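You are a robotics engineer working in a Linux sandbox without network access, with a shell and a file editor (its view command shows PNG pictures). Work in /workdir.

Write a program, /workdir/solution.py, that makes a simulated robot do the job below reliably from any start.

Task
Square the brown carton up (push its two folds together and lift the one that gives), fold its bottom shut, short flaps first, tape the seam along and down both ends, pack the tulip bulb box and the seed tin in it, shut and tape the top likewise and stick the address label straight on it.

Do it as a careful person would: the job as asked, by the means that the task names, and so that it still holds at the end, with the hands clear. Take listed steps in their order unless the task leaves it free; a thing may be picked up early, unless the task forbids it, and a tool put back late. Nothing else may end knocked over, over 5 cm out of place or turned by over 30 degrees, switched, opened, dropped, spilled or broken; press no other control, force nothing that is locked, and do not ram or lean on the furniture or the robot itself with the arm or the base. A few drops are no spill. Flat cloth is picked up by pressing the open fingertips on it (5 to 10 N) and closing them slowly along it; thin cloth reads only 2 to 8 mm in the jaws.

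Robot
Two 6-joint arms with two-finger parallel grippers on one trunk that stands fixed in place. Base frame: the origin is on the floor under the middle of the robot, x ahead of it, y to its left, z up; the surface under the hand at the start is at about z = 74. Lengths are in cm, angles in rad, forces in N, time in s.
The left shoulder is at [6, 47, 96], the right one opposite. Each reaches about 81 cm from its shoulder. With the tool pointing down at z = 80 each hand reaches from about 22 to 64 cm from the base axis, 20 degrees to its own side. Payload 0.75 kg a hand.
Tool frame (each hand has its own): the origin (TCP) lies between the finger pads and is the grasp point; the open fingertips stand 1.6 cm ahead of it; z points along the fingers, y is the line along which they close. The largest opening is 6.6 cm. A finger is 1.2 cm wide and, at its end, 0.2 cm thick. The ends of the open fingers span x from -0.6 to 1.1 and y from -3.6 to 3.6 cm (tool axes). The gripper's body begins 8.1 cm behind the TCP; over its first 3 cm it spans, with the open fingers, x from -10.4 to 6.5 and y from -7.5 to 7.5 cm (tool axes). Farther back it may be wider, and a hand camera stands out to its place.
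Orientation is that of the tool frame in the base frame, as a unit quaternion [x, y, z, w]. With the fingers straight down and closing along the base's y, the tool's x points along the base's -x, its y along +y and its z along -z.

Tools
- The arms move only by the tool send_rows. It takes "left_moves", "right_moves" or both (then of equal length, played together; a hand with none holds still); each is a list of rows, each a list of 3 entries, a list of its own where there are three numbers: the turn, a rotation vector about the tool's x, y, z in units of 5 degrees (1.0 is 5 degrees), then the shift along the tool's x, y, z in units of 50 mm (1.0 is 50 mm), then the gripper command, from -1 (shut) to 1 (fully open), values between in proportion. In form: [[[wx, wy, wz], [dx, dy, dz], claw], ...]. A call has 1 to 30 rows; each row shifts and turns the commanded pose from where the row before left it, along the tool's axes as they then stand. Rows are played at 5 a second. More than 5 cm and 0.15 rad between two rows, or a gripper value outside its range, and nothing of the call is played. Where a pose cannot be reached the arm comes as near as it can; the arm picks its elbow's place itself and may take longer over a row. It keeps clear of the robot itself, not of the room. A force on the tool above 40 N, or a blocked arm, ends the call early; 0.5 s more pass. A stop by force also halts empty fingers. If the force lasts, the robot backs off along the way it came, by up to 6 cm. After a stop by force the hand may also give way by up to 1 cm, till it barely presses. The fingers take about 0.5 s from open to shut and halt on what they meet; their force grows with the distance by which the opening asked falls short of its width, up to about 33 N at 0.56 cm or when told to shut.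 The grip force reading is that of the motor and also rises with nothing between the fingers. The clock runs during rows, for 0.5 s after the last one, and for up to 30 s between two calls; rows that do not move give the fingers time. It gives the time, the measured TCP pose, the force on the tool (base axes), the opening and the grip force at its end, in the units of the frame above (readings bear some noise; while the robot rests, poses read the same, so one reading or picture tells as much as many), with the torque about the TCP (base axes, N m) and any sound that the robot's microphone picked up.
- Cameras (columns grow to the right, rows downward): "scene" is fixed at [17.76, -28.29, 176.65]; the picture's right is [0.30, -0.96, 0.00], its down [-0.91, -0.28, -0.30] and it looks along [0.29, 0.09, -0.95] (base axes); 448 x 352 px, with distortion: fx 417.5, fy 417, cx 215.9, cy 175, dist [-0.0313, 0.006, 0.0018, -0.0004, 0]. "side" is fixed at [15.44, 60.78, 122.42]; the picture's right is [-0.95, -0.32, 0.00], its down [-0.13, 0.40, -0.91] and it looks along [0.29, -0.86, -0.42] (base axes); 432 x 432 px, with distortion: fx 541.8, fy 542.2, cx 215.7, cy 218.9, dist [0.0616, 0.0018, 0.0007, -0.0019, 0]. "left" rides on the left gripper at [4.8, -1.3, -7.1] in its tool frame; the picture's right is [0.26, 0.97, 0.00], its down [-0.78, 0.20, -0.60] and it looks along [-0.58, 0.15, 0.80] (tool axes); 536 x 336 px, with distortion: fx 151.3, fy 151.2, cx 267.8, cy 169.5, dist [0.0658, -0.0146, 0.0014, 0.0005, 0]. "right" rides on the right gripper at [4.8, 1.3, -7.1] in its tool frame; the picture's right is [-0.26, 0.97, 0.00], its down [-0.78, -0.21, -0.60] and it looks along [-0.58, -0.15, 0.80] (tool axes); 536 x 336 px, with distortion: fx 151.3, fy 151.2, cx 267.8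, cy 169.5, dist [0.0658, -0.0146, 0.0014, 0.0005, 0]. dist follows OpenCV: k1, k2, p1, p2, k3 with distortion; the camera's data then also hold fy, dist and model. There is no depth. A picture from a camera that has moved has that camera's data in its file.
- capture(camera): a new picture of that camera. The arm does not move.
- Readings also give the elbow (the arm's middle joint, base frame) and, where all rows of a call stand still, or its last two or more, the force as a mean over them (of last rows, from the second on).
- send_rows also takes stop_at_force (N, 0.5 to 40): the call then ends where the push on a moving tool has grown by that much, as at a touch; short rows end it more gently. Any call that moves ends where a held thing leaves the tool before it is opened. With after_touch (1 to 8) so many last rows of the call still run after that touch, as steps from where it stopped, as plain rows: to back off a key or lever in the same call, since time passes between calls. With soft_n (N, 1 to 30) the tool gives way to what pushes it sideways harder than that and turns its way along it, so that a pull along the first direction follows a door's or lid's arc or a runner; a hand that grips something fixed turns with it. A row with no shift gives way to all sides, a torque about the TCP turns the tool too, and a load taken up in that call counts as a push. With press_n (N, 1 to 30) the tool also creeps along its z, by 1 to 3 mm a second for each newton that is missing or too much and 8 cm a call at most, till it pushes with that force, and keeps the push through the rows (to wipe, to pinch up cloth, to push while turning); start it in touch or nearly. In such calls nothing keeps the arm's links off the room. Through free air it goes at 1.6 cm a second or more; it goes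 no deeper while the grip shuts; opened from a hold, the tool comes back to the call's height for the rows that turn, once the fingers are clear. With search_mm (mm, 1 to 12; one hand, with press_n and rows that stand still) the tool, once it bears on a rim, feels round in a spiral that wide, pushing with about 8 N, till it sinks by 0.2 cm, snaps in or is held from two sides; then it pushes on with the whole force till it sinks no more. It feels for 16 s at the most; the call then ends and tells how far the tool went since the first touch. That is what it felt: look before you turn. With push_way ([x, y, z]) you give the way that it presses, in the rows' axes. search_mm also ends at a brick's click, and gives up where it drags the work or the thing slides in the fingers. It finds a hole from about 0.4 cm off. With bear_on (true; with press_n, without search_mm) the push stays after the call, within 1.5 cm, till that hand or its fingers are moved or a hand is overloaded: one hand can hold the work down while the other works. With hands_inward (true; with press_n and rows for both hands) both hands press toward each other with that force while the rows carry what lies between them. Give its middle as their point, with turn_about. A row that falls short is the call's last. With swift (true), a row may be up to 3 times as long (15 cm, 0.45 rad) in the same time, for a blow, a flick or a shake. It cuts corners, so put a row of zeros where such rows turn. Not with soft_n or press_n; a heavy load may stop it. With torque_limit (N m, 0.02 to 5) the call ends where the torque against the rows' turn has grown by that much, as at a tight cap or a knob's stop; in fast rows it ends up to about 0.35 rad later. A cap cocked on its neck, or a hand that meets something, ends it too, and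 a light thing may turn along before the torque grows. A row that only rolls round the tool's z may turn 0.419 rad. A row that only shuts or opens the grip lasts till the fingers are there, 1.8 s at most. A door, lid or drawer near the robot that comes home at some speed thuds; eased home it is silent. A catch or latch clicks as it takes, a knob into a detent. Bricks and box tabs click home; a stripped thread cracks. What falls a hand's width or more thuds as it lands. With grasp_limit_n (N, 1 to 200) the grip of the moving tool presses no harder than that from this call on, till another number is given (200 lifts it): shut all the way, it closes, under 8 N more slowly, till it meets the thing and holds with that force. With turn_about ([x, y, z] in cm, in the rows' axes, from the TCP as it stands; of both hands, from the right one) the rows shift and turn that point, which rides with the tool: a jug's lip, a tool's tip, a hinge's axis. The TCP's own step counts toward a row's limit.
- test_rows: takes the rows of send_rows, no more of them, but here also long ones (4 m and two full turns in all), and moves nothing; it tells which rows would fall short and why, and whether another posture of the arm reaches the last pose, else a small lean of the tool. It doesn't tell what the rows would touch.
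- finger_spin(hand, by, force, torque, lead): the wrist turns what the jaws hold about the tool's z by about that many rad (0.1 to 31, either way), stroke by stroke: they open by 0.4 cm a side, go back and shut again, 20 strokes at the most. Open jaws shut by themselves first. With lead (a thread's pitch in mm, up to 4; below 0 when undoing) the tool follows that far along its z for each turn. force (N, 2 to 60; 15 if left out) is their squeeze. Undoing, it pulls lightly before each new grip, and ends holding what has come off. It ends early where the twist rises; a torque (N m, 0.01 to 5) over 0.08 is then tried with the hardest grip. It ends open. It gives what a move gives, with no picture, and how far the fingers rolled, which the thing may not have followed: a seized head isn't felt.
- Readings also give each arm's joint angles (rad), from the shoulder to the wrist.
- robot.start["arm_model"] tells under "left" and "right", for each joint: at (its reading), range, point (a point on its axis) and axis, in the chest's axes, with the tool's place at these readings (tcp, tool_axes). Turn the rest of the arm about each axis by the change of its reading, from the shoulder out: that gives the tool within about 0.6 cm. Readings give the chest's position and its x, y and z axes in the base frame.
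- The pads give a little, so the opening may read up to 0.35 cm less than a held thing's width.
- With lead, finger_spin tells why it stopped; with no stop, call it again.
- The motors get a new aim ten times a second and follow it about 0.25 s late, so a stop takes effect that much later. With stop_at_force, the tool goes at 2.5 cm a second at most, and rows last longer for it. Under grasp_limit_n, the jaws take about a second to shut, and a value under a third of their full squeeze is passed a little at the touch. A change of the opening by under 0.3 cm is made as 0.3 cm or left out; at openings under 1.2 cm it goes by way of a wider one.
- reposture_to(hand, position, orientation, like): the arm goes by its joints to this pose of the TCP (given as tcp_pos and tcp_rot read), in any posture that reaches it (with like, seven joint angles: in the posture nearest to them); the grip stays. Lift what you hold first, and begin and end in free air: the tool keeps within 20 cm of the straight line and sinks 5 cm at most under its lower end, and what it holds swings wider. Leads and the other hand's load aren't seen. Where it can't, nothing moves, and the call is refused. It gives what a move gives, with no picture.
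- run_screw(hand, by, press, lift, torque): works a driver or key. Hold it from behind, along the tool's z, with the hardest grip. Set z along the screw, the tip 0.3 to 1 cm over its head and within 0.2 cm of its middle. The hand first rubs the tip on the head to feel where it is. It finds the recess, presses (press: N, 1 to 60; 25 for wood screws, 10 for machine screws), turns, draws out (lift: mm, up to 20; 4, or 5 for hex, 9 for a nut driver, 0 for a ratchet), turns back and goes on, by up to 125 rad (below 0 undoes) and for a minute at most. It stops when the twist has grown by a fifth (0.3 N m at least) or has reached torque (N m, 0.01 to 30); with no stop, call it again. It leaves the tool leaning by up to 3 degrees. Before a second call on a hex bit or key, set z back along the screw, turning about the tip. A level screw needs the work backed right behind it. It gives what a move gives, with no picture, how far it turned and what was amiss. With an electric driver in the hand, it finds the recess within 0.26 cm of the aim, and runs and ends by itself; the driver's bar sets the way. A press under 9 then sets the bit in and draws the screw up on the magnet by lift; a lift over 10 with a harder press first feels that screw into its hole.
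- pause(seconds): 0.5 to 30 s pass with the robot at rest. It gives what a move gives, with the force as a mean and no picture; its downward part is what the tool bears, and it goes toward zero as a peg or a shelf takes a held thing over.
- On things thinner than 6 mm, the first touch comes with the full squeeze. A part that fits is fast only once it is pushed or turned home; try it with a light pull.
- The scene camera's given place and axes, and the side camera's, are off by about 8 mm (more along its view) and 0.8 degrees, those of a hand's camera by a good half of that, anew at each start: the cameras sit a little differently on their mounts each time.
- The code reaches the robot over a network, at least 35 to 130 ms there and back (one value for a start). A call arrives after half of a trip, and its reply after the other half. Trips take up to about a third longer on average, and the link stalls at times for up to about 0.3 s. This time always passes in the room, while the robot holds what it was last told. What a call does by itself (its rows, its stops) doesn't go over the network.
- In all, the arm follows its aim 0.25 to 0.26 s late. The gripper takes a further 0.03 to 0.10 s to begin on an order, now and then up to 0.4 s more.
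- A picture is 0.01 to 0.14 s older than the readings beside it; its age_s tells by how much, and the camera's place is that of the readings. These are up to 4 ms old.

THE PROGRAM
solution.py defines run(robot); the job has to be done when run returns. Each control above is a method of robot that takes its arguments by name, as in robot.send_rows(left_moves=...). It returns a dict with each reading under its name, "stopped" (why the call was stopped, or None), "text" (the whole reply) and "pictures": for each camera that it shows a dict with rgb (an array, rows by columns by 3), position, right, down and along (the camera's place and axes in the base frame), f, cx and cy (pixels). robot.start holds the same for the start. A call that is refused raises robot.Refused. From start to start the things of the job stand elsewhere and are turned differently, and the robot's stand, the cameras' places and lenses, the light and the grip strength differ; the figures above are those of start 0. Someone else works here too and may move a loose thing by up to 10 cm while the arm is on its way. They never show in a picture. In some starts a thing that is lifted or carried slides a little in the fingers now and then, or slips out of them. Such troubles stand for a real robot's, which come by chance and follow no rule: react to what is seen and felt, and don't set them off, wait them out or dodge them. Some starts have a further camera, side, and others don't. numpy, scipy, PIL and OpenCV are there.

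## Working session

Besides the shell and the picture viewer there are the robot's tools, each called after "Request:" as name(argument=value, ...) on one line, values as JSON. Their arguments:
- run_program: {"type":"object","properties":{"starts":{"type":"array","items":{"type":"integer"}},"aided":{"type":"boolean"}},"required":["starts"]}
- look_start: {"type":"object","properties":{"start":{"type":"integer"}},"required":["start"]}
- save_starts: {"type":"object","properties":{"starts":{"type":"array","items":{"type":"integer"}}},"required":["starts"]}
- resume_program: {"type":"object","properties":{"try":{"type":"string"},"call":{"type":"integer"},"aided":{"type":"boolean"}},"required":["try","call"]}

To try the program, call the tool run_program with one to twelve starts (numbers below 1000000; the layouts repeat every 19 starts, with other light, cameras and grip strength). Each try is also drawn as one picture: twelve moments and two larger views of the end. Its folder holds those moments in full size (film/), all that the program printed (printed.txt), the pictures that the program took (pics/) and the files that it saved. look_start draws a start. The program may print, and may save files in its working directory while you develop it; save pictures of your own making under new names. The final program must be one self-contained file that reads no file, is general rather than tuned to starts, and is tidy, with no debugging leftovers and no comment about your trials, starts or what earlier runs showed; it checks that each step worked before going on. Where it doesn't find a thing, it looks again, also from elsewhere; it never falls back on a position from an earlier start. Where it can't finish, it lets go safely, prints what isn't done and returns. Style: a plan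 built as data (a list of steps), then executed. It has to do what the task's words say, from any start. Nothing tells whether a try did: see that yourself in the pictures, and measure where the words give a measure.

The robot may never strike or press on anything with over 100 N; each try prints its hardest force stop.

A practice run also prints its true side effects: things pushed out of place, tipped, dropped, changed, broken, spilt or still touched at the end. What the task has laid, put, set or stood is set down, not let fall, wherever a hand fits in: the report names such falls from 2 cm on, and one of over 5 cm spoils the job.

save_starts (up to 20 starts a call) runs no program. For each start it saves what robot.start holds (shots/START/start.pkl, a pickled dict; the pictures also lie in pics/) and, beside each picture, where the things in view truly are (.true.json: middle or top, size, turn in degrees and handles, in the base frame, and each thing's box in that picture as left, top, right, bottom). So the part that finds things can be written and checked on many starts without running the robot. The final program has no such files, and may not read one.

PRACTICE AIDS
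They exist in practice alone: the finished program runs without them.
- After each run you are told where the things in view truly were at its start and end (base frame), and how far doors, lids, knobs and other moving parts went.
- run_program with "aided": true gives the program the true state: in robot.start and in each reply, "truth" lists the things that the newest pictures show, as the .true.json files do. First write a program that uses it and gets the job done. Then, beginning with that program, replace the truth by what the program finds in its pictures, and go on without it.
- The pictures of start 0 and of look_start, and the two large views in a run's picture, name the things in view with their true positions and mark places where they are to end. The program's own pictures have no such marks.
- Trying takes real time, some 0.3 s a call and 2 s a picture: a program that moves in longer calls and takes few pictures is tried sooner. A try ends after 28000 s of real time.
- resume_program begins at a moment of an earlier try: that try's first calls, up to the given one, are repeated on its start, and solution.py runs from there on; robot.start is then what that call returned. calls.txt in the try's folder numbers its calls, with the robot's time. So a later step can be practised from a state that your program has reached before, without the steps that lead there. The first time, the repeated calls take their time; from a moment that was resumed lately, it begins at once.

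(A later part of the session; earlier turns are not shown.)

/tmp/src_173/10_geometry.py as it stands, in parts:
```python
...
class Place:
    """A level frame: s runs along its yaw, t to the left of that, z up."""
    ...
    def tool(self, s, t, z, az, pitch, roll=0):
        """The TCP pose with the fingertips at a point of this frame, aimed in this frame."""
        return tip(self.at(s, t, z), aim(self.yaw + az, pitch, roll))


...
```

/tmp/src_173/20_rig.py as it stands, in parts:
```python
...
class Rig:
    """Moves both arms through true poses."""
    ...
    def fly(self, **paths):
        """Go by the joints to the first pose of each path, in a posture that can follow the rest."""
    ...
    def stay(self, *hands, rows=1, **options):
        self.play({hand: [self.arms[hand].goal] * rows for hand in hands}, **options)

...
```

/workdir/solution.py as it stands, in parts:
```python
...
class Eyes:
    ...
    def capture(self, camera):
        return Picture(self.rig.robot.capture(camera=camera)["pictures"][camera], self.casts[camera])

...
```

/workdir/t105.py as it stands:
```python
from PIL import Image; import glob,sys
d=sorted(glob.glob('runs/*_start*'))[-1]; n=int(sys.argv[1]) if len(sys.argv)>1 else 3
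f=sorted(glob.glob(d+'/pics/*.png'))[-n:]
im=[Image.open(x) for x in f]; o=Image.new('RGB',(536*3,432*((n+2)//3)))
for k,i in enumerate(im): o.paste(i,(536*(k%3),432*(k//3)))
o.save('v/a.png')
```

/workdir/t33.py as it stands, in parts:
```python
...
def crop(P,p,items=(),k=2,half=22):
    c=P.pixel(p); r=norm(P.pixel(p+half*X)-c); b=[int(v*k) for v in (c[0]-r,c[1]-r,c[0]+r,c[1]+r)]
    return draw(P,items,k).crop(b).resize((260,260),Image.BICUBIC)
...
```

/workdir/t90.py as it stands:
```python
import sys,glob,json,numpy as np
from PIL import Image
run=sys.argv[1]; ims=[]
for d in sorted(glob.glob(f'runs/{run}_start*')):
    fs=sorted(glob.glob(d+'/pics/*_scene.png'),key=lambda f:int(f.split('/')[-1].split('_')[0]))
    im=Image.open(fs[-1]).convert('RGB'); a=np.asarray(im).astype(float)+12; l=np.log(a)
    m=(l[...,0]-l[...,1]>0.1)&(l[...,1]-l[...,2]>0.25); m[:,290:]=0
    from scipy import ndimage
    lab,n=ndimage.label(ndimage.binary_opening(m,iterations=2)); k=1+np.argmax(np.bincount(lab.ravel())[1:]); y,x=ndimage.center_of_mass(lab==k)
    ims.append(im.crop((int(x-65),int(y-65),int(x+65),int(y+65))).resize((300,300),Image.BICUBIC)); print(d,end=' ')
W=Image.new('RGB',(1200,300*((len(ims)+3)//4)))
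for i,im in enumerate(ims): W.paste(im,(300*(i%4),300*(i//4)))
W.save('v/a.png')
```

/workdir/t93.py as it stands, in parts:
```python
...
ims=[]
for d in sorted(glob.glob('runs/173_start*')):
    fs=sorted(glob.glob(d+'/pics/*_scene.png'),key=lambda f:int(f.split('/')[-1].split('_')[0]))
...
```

```bash
cd /workdir; python3 t90.py 174; sed -i "s#runs/173_start\*#runs/174_start*#" t93.py; python3 t93.py; cmp solution.py /tmp/solution_173.py && echo same; grep -n "#" solution.py | cut -c1-150; grep -nE "open\(|import |trace|report|print\(" solution.py
```

```text
runs/174_start123456 runs/174_start333333 runs/174_start434 runs/174_start435 runs/174_start436 runs/174_start437 runs/174_start438 runs/174_start440 runs/174_start441 runs/174_start51234 runs/174_start777001 runs/174_start908070 456 425 True; 333 356 True; 434 380 True; 435 404 True; 436 430 True; 437 395 True; 438 394 False; 440 495 True; 441 408 True; 234 403 True; 001 399 True; 070 405 True; same
17:# ---------------------------------------------------------------- geometry
23:STAND_FRONT, STAND_TOP = 17.8, 84.2  # of the robot's own stand, with the gap that the robot keeps from it
24:FINGERTIP = 1.6  # how far the fingertips stand ahead of the TCP
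151:# ---------------------------------------------------------------- kinematics
156:JOINT_HIGH = vec(3.054, 1.221, 2.84, 3.054, 2.199, 3.054)  # the elbow's limit keeps the wrist off the shoulder
158:REACH = 60.25  # from the shoulder to the wrist, with the elbow near its limit
159:STIFFNESS = vec(80, 320, 320, 60, 200, 11)  # N m / rad
160:FRICTION = rad(vec(0.1, 0.75, 0.55, 0.2, 0.25, 0.2))  # how far a joint rests short of its aim
222:# ---------------------------------------------------------------- moving the arms
236:        self.offset = np.zeros(6)  # true joint angles less their readings
237:        self.base = np.zeros(3)  # shift of the whole arm
238:        self.mount = np.zeros(6)  # shift and turn of its camera, in the camera's axes
240:        self.push = np.zeros(3)  # force that the tool is to exert
241:        self.adrift = True  # in a posture that straight moves may not get out of
254:        self.unsure = True  # of the pose that the robot counts its rows from
312:        if q[1] > JOINT_HIGH[1]:  # the elbow lowers the hand where the shoulder cannot
487:# ---------------------------------------------------------------- pictures and calibration
489:CELL = 0.25  # cell size of top views
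490:TABLE_COLOUR = vec(4.55, 4.82, 4.57)  # logarithms of its red, green and blue
491:SURVEY = {  # joint angles that show each hand camera the table in many ways
505:    covered = True  # whether the grey arms may hide something in it
511:        self.log = (log - self.cast).astype(np.float32)  # with the table as the measure of the light
739:# ---------------------------------------------------------------- fitting shapes to pictures
740:# A shape is a list of convex parts, each given by the shade that it shows and by its corners.
841:# ---------------------------------------------------------------- the things' measures and shapes
844:LONG, WIDE, HIGH = 10.68, 7.68, 5.15  # from the carton's middle to its walls' and long flaps' creases
845:FLAT = 2 * (LONG + WIDE)  # from fold to fold of the flat carton
846:ON_FLAPS, ON_BOTTOM = TABLE + 2 * HIGH + FLAP - 0.05, TABLE + 2 * HIGH + 0.1  # heights of the upper creases
847:ROLLER, ROLLER_RADIUS = vec(23.45, -3.27, 0), 1.25  # in the gun's frame, from the handle's middle
853:PAD_GRIP = 1.07  # torque (N cm) that the pads hold for each newton of squeeze
854:PINCH = 0.6  # how far ahead of the TCP a handle pivots
857:# An item's stowage: how far right of the carton's middle it goes, and the turn, tilt and lean of the hand there.
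959:# ---------------------------------------------------------------- finding the things
963:# Angles of an end's flaps (near, far, left and right), and by how much they vary.
968:GUN_RESTS = (0, 0), (175, 0), (90, -7), (-90, 48), (-90, 27), (-90, -20), (0, 20), (180, 20)  # its roll and dip
969:HELD = 34, 0, 0.2, 0.5, 0, 0  # how the gun mostly hangs in the pinch
984:        self.attempt = 0  # of the step at hand
986:        self.flat, self.angle = None, 0  # the lying carton's left fold, and how far it is raised
987:        self.box, self.flaps = None, OPEN  # the middle of the standing carton's upper creases, and the flaps there
988:        self.shear = 0  # how far it is out of square
989:        self.gun_tilt, self.gun_roll = None, 0  # the roll is 90 where the gun has fallen on edge, 180 on its other side
990:        self.held, self.slant = None, 0  # the gun in the right hand, and its angle to the fingers
991:        self.holding = None  # how the left hand holds the flaps down
992:        self.items, self.filled = {}, 0  # where the items are, and how much of the carton's floor they cover
993:        self.places = {}  # where the carton is to be for each stage, and where the gun belongs
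994:        self.label_skew = 0  # of the fingers that hold the label
1181:# ---------------------------------------------------------------- squaring the carton and standing it up
1182:# The lying carton's frame has its origin on the table at the left fold, and s toward the right fold.
1224:        twist = 0.6 * wrap(middle.yaw - start.yaw)  # the fingertips slip round by some of their turn
1279:    if span() > opened:  # else a fingertip has slid off its fold
1343:    rig.move(right=rocked, swing=0.08, hold=1)  # onto the inner fingertip, since the crease can pinch the outer one
1400:# ---------------------------------------------------------------- folding an end shut
1414:    flat = np.interp(angle, (30, 85), (0, 1))  # at first, the finger's shank keeps off the flap's corner
1530:            if lag()[1] > 0.9:  # a short flap that stands too high is in the way
1604:# ---------------------------------------------------------------- taping
1610:    ahead = np.clip(STAND_FRONT + 12 - gun.at(-6)[0], 0, 4)  # near the stand, the nose is not dragged back
1736:        self.line = self.side = 0.0  # where the seam has been felt to be, and how far the arm has to aim off it
1737:        self.midway = False  # between the strip's ends, where a snap means a gap
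1788:            bite, rips, free = 2.2, 0, arm.moment  # the gun gives way in the pinch
1819:        ahead = max(self.roller[0] - self.stage[0], 0)  # a roller that runs ahead may have laid the last piece already
1880:# ---------------------------------------------------------------- turning over
1924:    overlap = STAND_FRONT + 0.8 - hand_points([rig.left.sent])[:, 0].min()  # the squeeze is commanded toward the stand
1936:    up = 4.5 if start.p[2] == ON_FLAPS else 2.8  # hanging free, it springs square
1983:# ---------------------------------------------------------------- carrying the tulip box and the tin
2027:    for by in ((0, 0), (0.7, 0), (0.3, 0.8), (0.3, -0.8), (-0.7, 0)):  # a little aside where it comes to bear too high
2070:# ---------------------------------------------------------------- the label
2072:PINCHED = 1.8 - LABEL[0] / 2  # where the label is held, from its middle
2073:LABEL_SIDE = 3.2  # how far beyond the seam its middle goes
2161:# ---------------------------------------------------------------- finding room for each stage
2386:# ---------------------------------------------------------------- the steps and their checks
2467:        upright = job.flaps not in (AJAR, SHUT)  # the near flap
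2591:# back: how many steps to repeat before a new try; vital: whether the later steps depend on this one
5:import re
6:from collections import namedtuple
7:from functools import cache, cached_property
8:from itertools import product
10:import cv2
11:import numpy as np
12:from scipy import ndimage
13:from scipy.optimize import least_squares
14:from scipy.spatial import ConvexHull
15:from scipy.spatial.transform import Rotation
2353:def footprint(item, place):
2366:        points = footprint(item, place)
2380:    theirs = [(cost, footprint(other, place))
2651:            print(f"Trouble with letting go: {trouble}")
2664:            print(f"Trouble with '{step.what}': {trouble}")
2678:        print("Not done:", "; ".join(step.what for step in undone))
2680:        print("The carton is packed, taped and labelled.")
```

View /workdir/v/a.png

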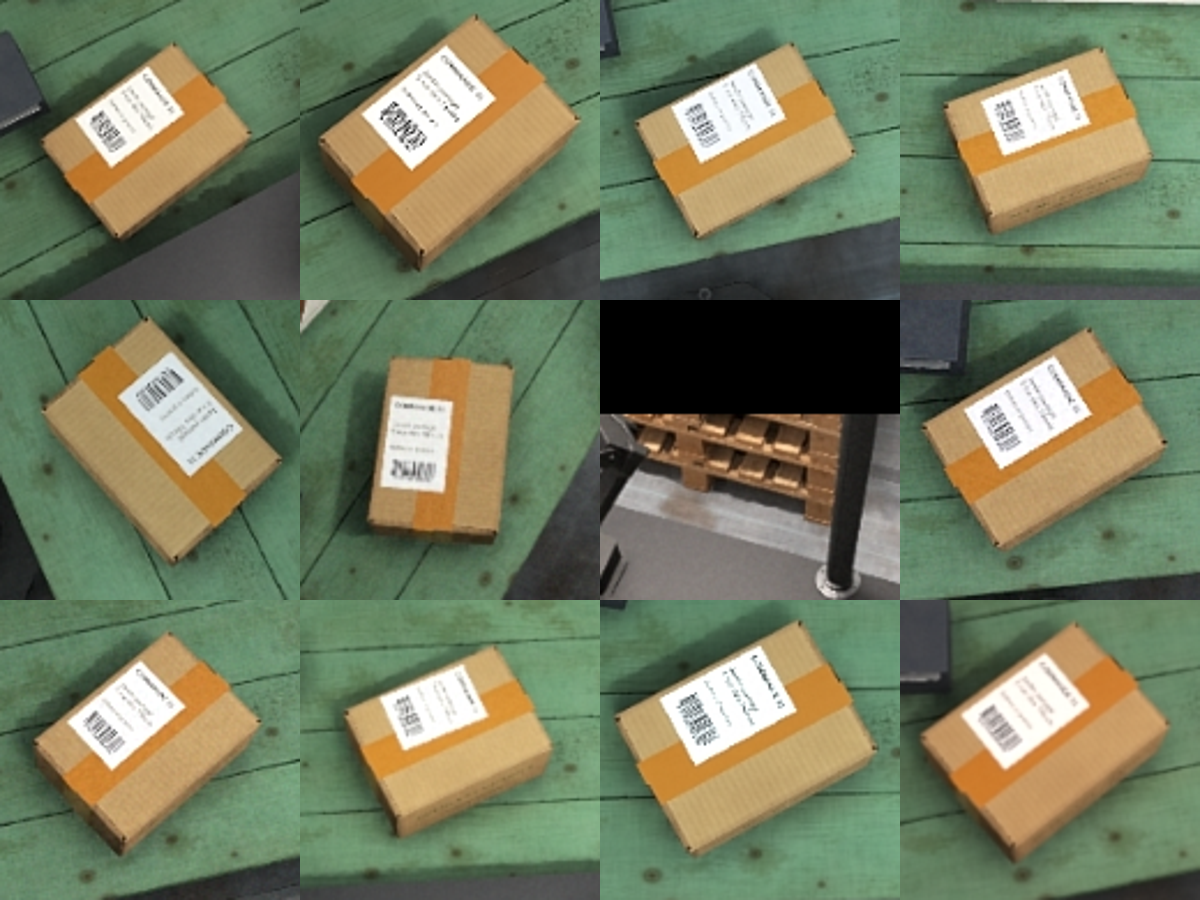

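View /workdir/v/bottoms.png

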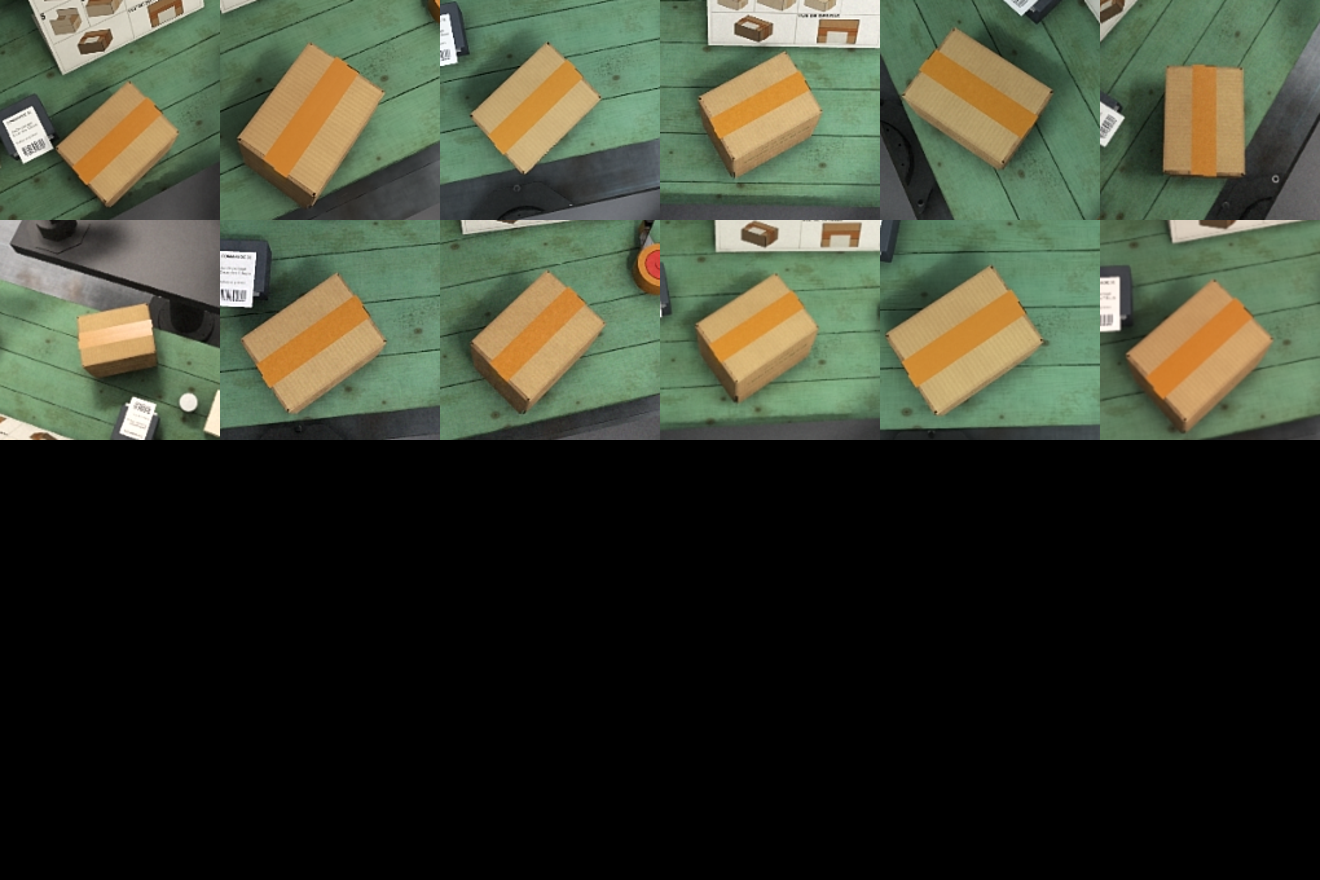

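View /workdir/runs/174_start438/film.png

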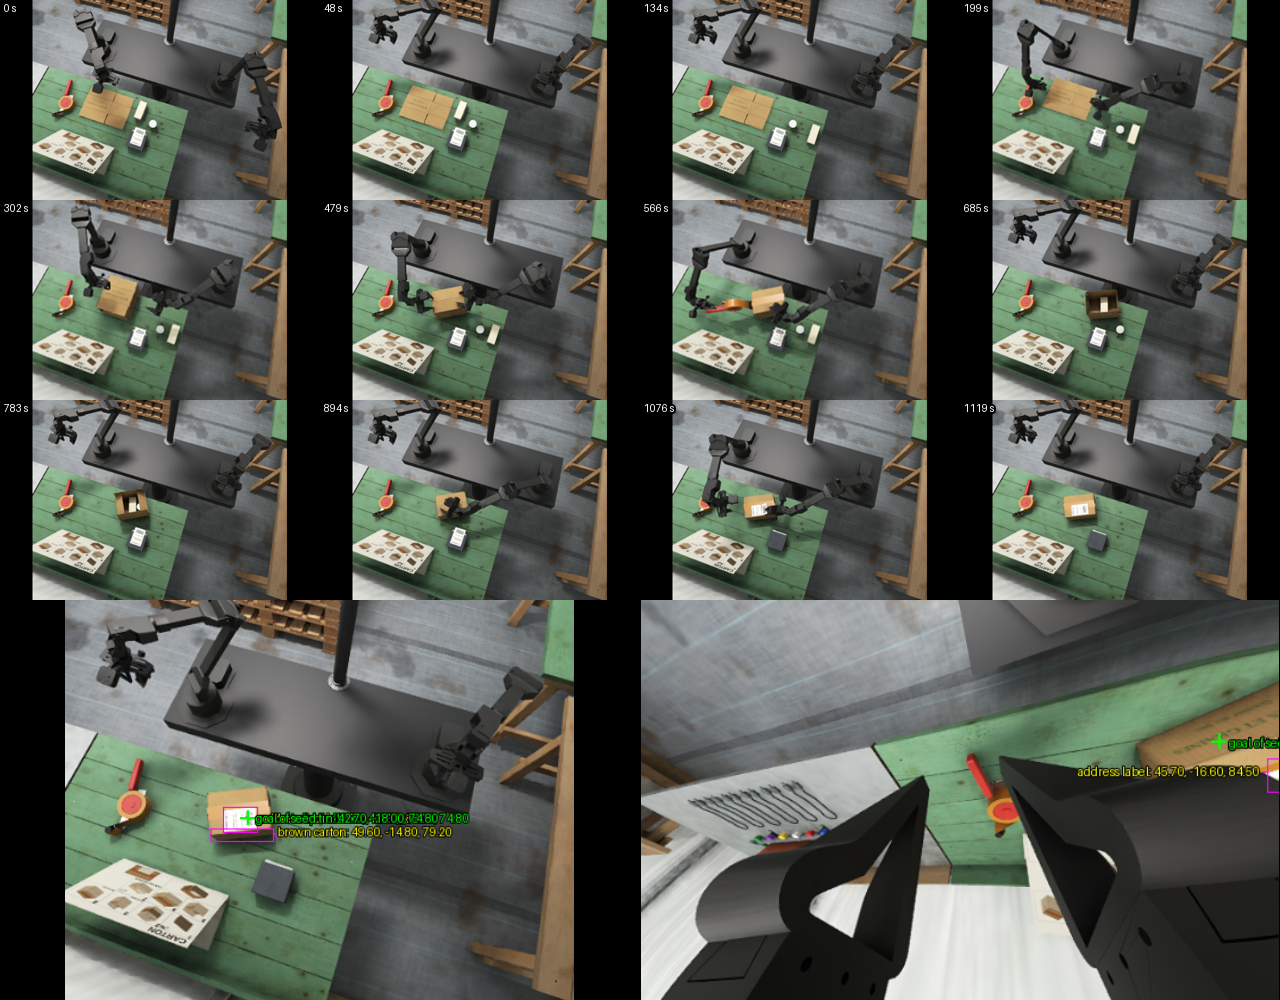

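```bash
cd /workdir && python3 -c "
from PIL import Image; import glob
f=sorted(glob.glob('runs/174_start438/pics/*_scene.png'))[-1]
Image.open(f).crop((110,145,200,235)).resize((540,540),Image.BICUBIC).save('v/b.png')"
cat src/10_geometry.py src/20_rig.py > /tmp/head.py
cat > /tmp/look.py <<'EOF'

def run(robot):
    rig = Rig(robot)
    box = Place((BX, BY, 79.2), BYAW)
    for hand, side in (("left", -1), ("right", 1)):
        rig.fly(**{hand: box.tool(side * 17, 0, 7, 90 + 90 * side, 35, 0)})
        rig.stay(hand, rows=2)
        robot.capture(camera=hand)
EOF
(cat /tmp/head.py; echo "BX, BY, BYAW = 40.8, -14.9, -74"; cat /tmp/look.py) > solution.py
```

```text
(no output)
```

Request:
resume_program(try="174_start436", call=689)

```text
start 436: the program ran to its end; ended at 1158 s after 9 calls; force stops 0; side effects: none; picture: runs/175_start436/film.png
truly, at the start (base frame, cm): tulip bulb box middle [32.2, 11.3, 77.5], turned 59.0 degrees; brown carton inside top [41.2, -13.7, 81.8], turned -91.0 degrees; seed tin middle [40.0, 24.0, 77.7], turned -132.0 degrees; address label middle [56.7, 6.3, 81.5], turned -70.0 degrees; brown carton left bottom flap middle [37.2, -10.6, 74.8], turned to 0.0 degrees (shut 90.0, open 0.0); brown carton front bottom flap middle [36.7, -13.6, 74.2], turned to 0.0 degrees (shut 90.0, open 0.0); brown carton back bottom flap middle [36.4, -28.6, 75.1], turned to 0.0 degrees (shut 90.0, open 0.0); brown carton left wall middle [45.7, -10.8, 74.8], turned to 2.0 degrees (shut 90.0, open 0.0); brown carton right bottom flap middle [36.8, -31.6, 74.4], turned to -0.0 degrees (shut 90.0, open 0.0); brown carton back wall middle [45.3, -28.8, 75.1], turned to 178.0 degrees (shut 90.0, open 0.0); brown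 carton right wall middle [45.2, -31.8, 74.4], turned to 2.0 degrees (shut 90.0, open 0.0); brown carton left top flap middle [54.2, -11.0, 74.8], turned to 0.0 degrees (shut 90.0, open 0.0); brown carton front top flap middle [54.5, -14.0, 74.2], turned to 0.0 degrees (shut 90.0, open 0.0); brown carton back top flap middle [54.2, -29.0, 75.1], turned to 0.0 degrees (shut 90.0, open 0.0); label feeder middle [59.2, 7.2, 77.7], turned -70.0 degrees
truly, at the end (base frame, cm): brown carton middle [48.4, -12.5, 79.2], turned -74.0 degrees; tulip bulb box middle [41.3, -14.7, 77.8], turned 15.0 degrees; brown carton inside top [41.1, -14.7, 74.8], turned -74.0 degrees; seed tin middle [40.7, -8.9, 78.5], turned -31.0 degrees; address label middle [43.7, -13.8, 84.5], turned -163.0 degrees; brown carton right wall middle [44.1, -25.1, 79.2], turned to 88.4 degrees (shut 90.0, open 0.0); brown carton left wall middle [38.1, -4.6, 79.2], turned to 88.4 degrees (shut 90.0, open 0.0); brown carton left top flap middle [39.3, -8.2, 83.9], turned to 89.9 degrees (shut 90.0, open 0.0); brown carton right top flap middle [42.9, -21.5, 83.9], turned to 89.9 degrees (shut 90.0, open 0.0); brown carton right bottom flap middle [42.9, -21.5, 74.5], turned to 89.7 degrees (shut 90.0, open 0.0); brown carton left bottom flap middle [39.3, -8.2, 74.5], turned to 89.7 degrees (shut 90.0, open 0.0); red tape gun middle [47.5, -48.6, 76.9], turned 11.0 degrees; brown carton front top flap middle [44.8, -13.6, 84.3], turned to 90.2 degrees (shut 90.0, open 0.0); brown carton back top flap middle [37.5, -16.1, 84.3], turned to 90.2 degrees (shut 90.0, open 0.0); brown carton back wall middle [33.8, -17.2, 79.2], turned to 91.6 degrees (shut 90.0, open 0.0); brown carton front bottom flap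 middle [44.8, -13.6, 74.2], turned to 90.0 degrees (shut 90.0, open 0.0)
truly, parts that move: brown carton left bottom flap turns from 90 (shut) to 0 (open) degrees: 0 at the start, 0 to 98.7 on the way, 89.7 at the end; brown carton front bottom flap turns from 90 (shut) to 0 (open) degrees: 0 at the start, 0 to 90.3 on the way, 90 at the end; brown carton back bottom flap turns from 90 (shut) to 0 (open) degrees: 0 at the start, -6.5 to 90.5 on the way, 90 at the end; brown carton left wall turns from 90 (shut) to 0 (open) degrees: 2 at the start, 2 to 135 on the way, 88.4 at the end; brown carton right bottom flap turns from 90 (shut) to 0 (open) degrees: -0 at the start, -0 to 133.5 on the way, 89.7 at the end; brown carton back wall turns from 90 (shut) to 0 (open) degrees: 178 at the start, 45 to 178 on the way, 91.6 at the end; brown carton right wall turns from 90 (shut) to 0 (open) degrees: 2 at the start, 2 to 135 on the way, 88.4 at the end; brown carton left top flap turns from 90 (shut) to 0 (open) degrees: 0 at the start, -2.8 to 99.9 on the way, 89.9 at the end
```

```bash
cd /workdir && cp /tmp/solution_173.py solution.py && python3 t105.py 2
```

```text
(no output)
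```

View /workdir/v/a.png

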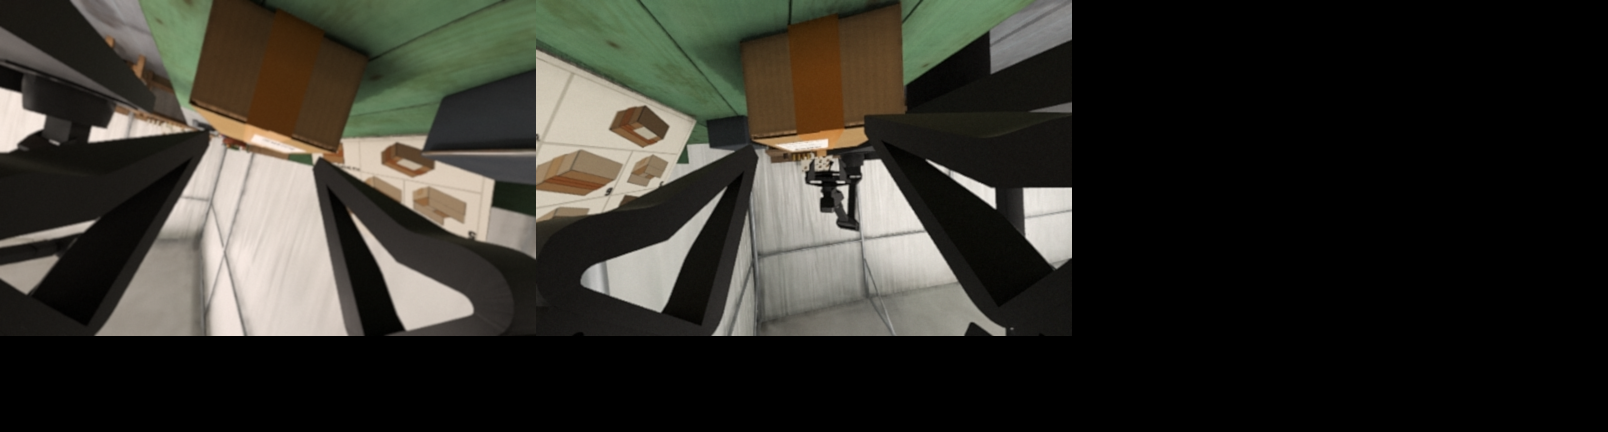

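View /workdir/v/b.png

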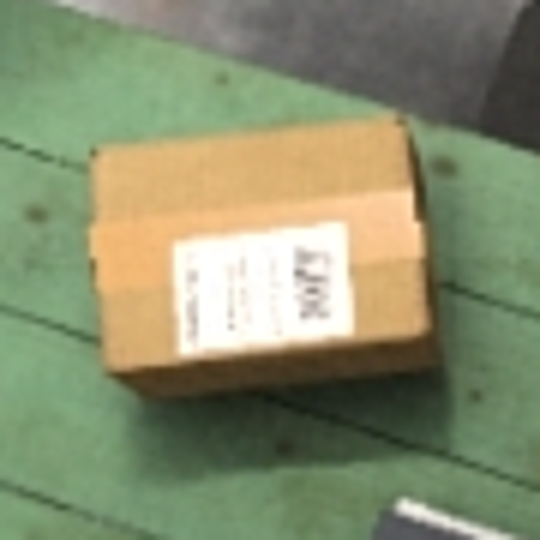

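```bash
cd /workdir && (cat /tmp/head.py; echo "BX, BY, BYAW = 40.0, -9.7, -62"; cat /tmp/look.py) > solution.py
```

```text
(no output)
```

Request:
resume_program(try="173_start428", call=759)

```text
start 428: the program ran to its end; ended at 1270 s after 9 calls; force stops 0; side effects: none; picture: runs/176_start428/film.png
truly, at the start (base frame, cm): brown carton middle [30.9, -13.8, 74.2], turned -74.0 degrees; tulip bulb box middle [30.0, 10.5, 77.5], turned 23.0 degrees; brown carton inside top [26.6, -15.1, 81.8], turned -74.0 degrees; seed tin middle [35.3, 21.9, 77.7], turned -112.0 degrees; address label middle [49.9, 14.2, 81.5], turned -83.0 degrees; brown carton left wall middle [30.1, -10.9, 74.8], turned to 2.0 degrees (shut 90.0, open 0.0); brown carton left bottom flap middle [21.9, -13.3, 74.8], turned to 0.0 degrees (shut 90.0, open 0.0); brown carton left top flap middle [38.3, -8.6, 74.8], turned to 0.0 degrees (shut 90.0, open 0.0); brown carton front bottom flap middle [22.4, -16.3, 74.2], turned to 0.0 degrees (shut 90.0, open 0.0); brown carton front top flap middle [39.5, -11.4, 74.2], turned to 0.0 degrees (shut 90.0, open 0.0); brown carton back wall middle [35.0, -28.3, 75.1], turned to 178.0 degrees (shut 90.0, open 0.0); brown carton back bottom flap middle [26.5, -30.7, 75.1], turned to 0.0 degrees (shut 90.0, open 0.0); brown carton back top flap middle [43.6, -25.8, 75.1], turned to 0.0 degrees (shut 90.0, open 0.0); label feeder middle [52.5, 14.5, 77.7], turned -83.0 degrees
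truly, at the end (base frame, cm): brown carton middle [46.8, -6.1, 79.2], turned -62.0 degrees; tulip bulb box middle [40.3, -9.6, 77.8], turned 28.0 degrees; brown carton inside top [40.0, -9.7, 74.8], turned -62.0 degrees; seed tin middle [38.7, -3.8, 78.5], turned -5.0 degrees; address label middle [42.8, -8.1, 84.5], turned -152.0 degrees; brown carton right wall middle [45.2, -19.4, 79.2], turned to 88.3 degrees (shut 90.0, open 0.0); brown carton left wall middle [35.1, -0.5, 79.2], turned to 88.3 degrees (shut 90.0, open 0.0); brown carton right top flap middle [43.3, -16.0, 83.9], turned to 89.9 degrees (shut 90.0, open 0.0); brown carton left top flap middle [37.0, -3.8, 83.9], turned to 89.9 degrees (shut 90.0, open 0.0); brown carton right bottom flap middle [43.3, -16.0, 74.5], turned to 89.7 degrees (shut 90.0, open 0.0); brown carton left bottom flap middle [37.0, -3.8, 74.5], turned to 89.7 degrees (shut 90.0, open 0.0); brown carton back top flap middle [36.8, -11.9, 84.3], turned to 90.2 degrees (shut 90.0, open 0.0); brown carton front top flap middle [43.4, -7.9, 84.3], turned to 90.2 degrees (shut 90.0, open 0.0); brown carton back wall middle [33.5, -13.7, 79.2], turned to 91.7 degrees (shut 90.0, open 0.0); brown carton back bottom flap middle [36.8, -11.9, 74.2], turned to 90.0 degrees (shut 90.0, open 0.0); brown carton front bottom flap middle [43.4, -7.9, 74.2], turned to 90.0 degrees (shut 90.0, open 0.0)
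truly, parts that move: brown carton left wall turns from 90 (shut) to 0 (open) degrees: 2 at the start, 2 to 135 on the way, 88.3 at the end; brown carton left bottom flap turns from 90 (shut) to 0 (open) degrees: 0 at the start, 0 to 97.4 on the way, 89.7 at the end; brown carton left top flap turns from 90 (shut) to 0 (open) degrees: 0 at the start, -2.5 to 97.5 on the way, 89.9 at the end; brown carton front bottom flap turns from 90 (shut) to 0 (open) degrees: 0 at the start, 0 to 90.3 on the way, 90 at the end; brown carton front top flap turns from 90 (shut) to 0 (open) degrees: 0 at the start, -0.3 to 90.5 on the way, 90.2 at the end; brown carton back wall turns from 90 (shut) to 0 (open) degrees: 178 at the start, 45 to 178 on the way, 91.7 at the end; brown carton back bottom flap turns from 90 (shut) to 0 (open) degrees: 0 at the start, -6.9 to 90.4 on the way, 90 at the end; brown carton back top flap turns from 90 (shut) to 0 (open) degrees: 0 at the start, -0.2 to 90.3 on the way, 90.2 at the end
```

```bash
cd /workdir && cp /tmp/solution_173.py solution.py && python3 t105.py 2 && cmp solution.py runs/174_start434/solution.py && cmp solution.py runs/173_start420/solution.py && echo "solution.py is the tested file" && cat runs/17[34]_start*/printed.txt | cut -c1-110 | sed 's/row [0-9]*/row N/' | sort | uniq -c | sort -rn
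```

```text
solution.py is the tested file
     24 The carton is packed, taped and labelled.
      5 Trouble with 'slide the flat carton to where there is room': the flat carton did not come along
      1 Trouble with 'tape the bottom': the tape has snapped
      1 Trouble with 'tape the bottom': the tape did not stick to the left end
      1 Trouble with 'take the tape gun': stopped in row N (right hand): the held thing left the tool; the commanded p
      1 Trouble with 'take the tape gun': stopped in row N (right hand): the held thing left the tool; the commanded 
      1 Trouble with 'take the tape gun again': stopped in row N (right hand): the held thing left the tool; the comma
      1 Trouble with 'stand the tulip bulb box out of the way': stopped in row N (left hand): the held thing left the 
      1 Trouble with 'stand the seed tin out of the way': the seed tin has been moved
      1 Trouble with 'put the tape gun back': stopped in row N (right hand): the held thing left the tool; the command
      1 Trouble with 'push the folds together and lift one': the fold did not give
      1 Trouble with 'push the folds together and lift one': stopped in row N (right hand): the force on the tool pass
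      1 Trouble with 'pack the tulip bulb box': stopped in row N (left hand): the held thing left the tool; the comman
```

View /workdir/v/a.png

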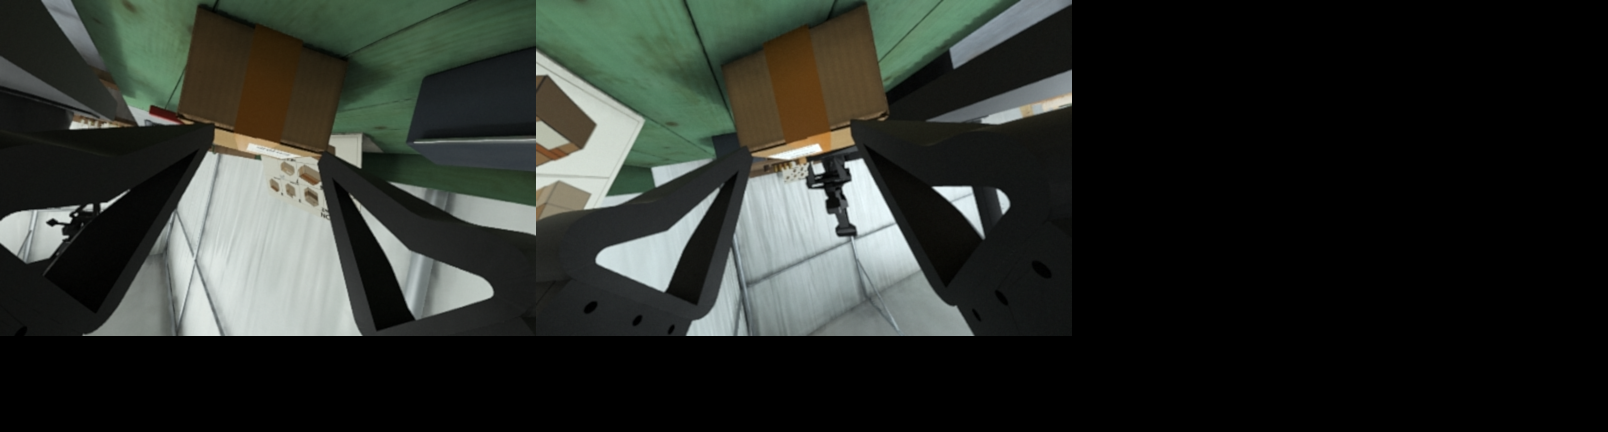

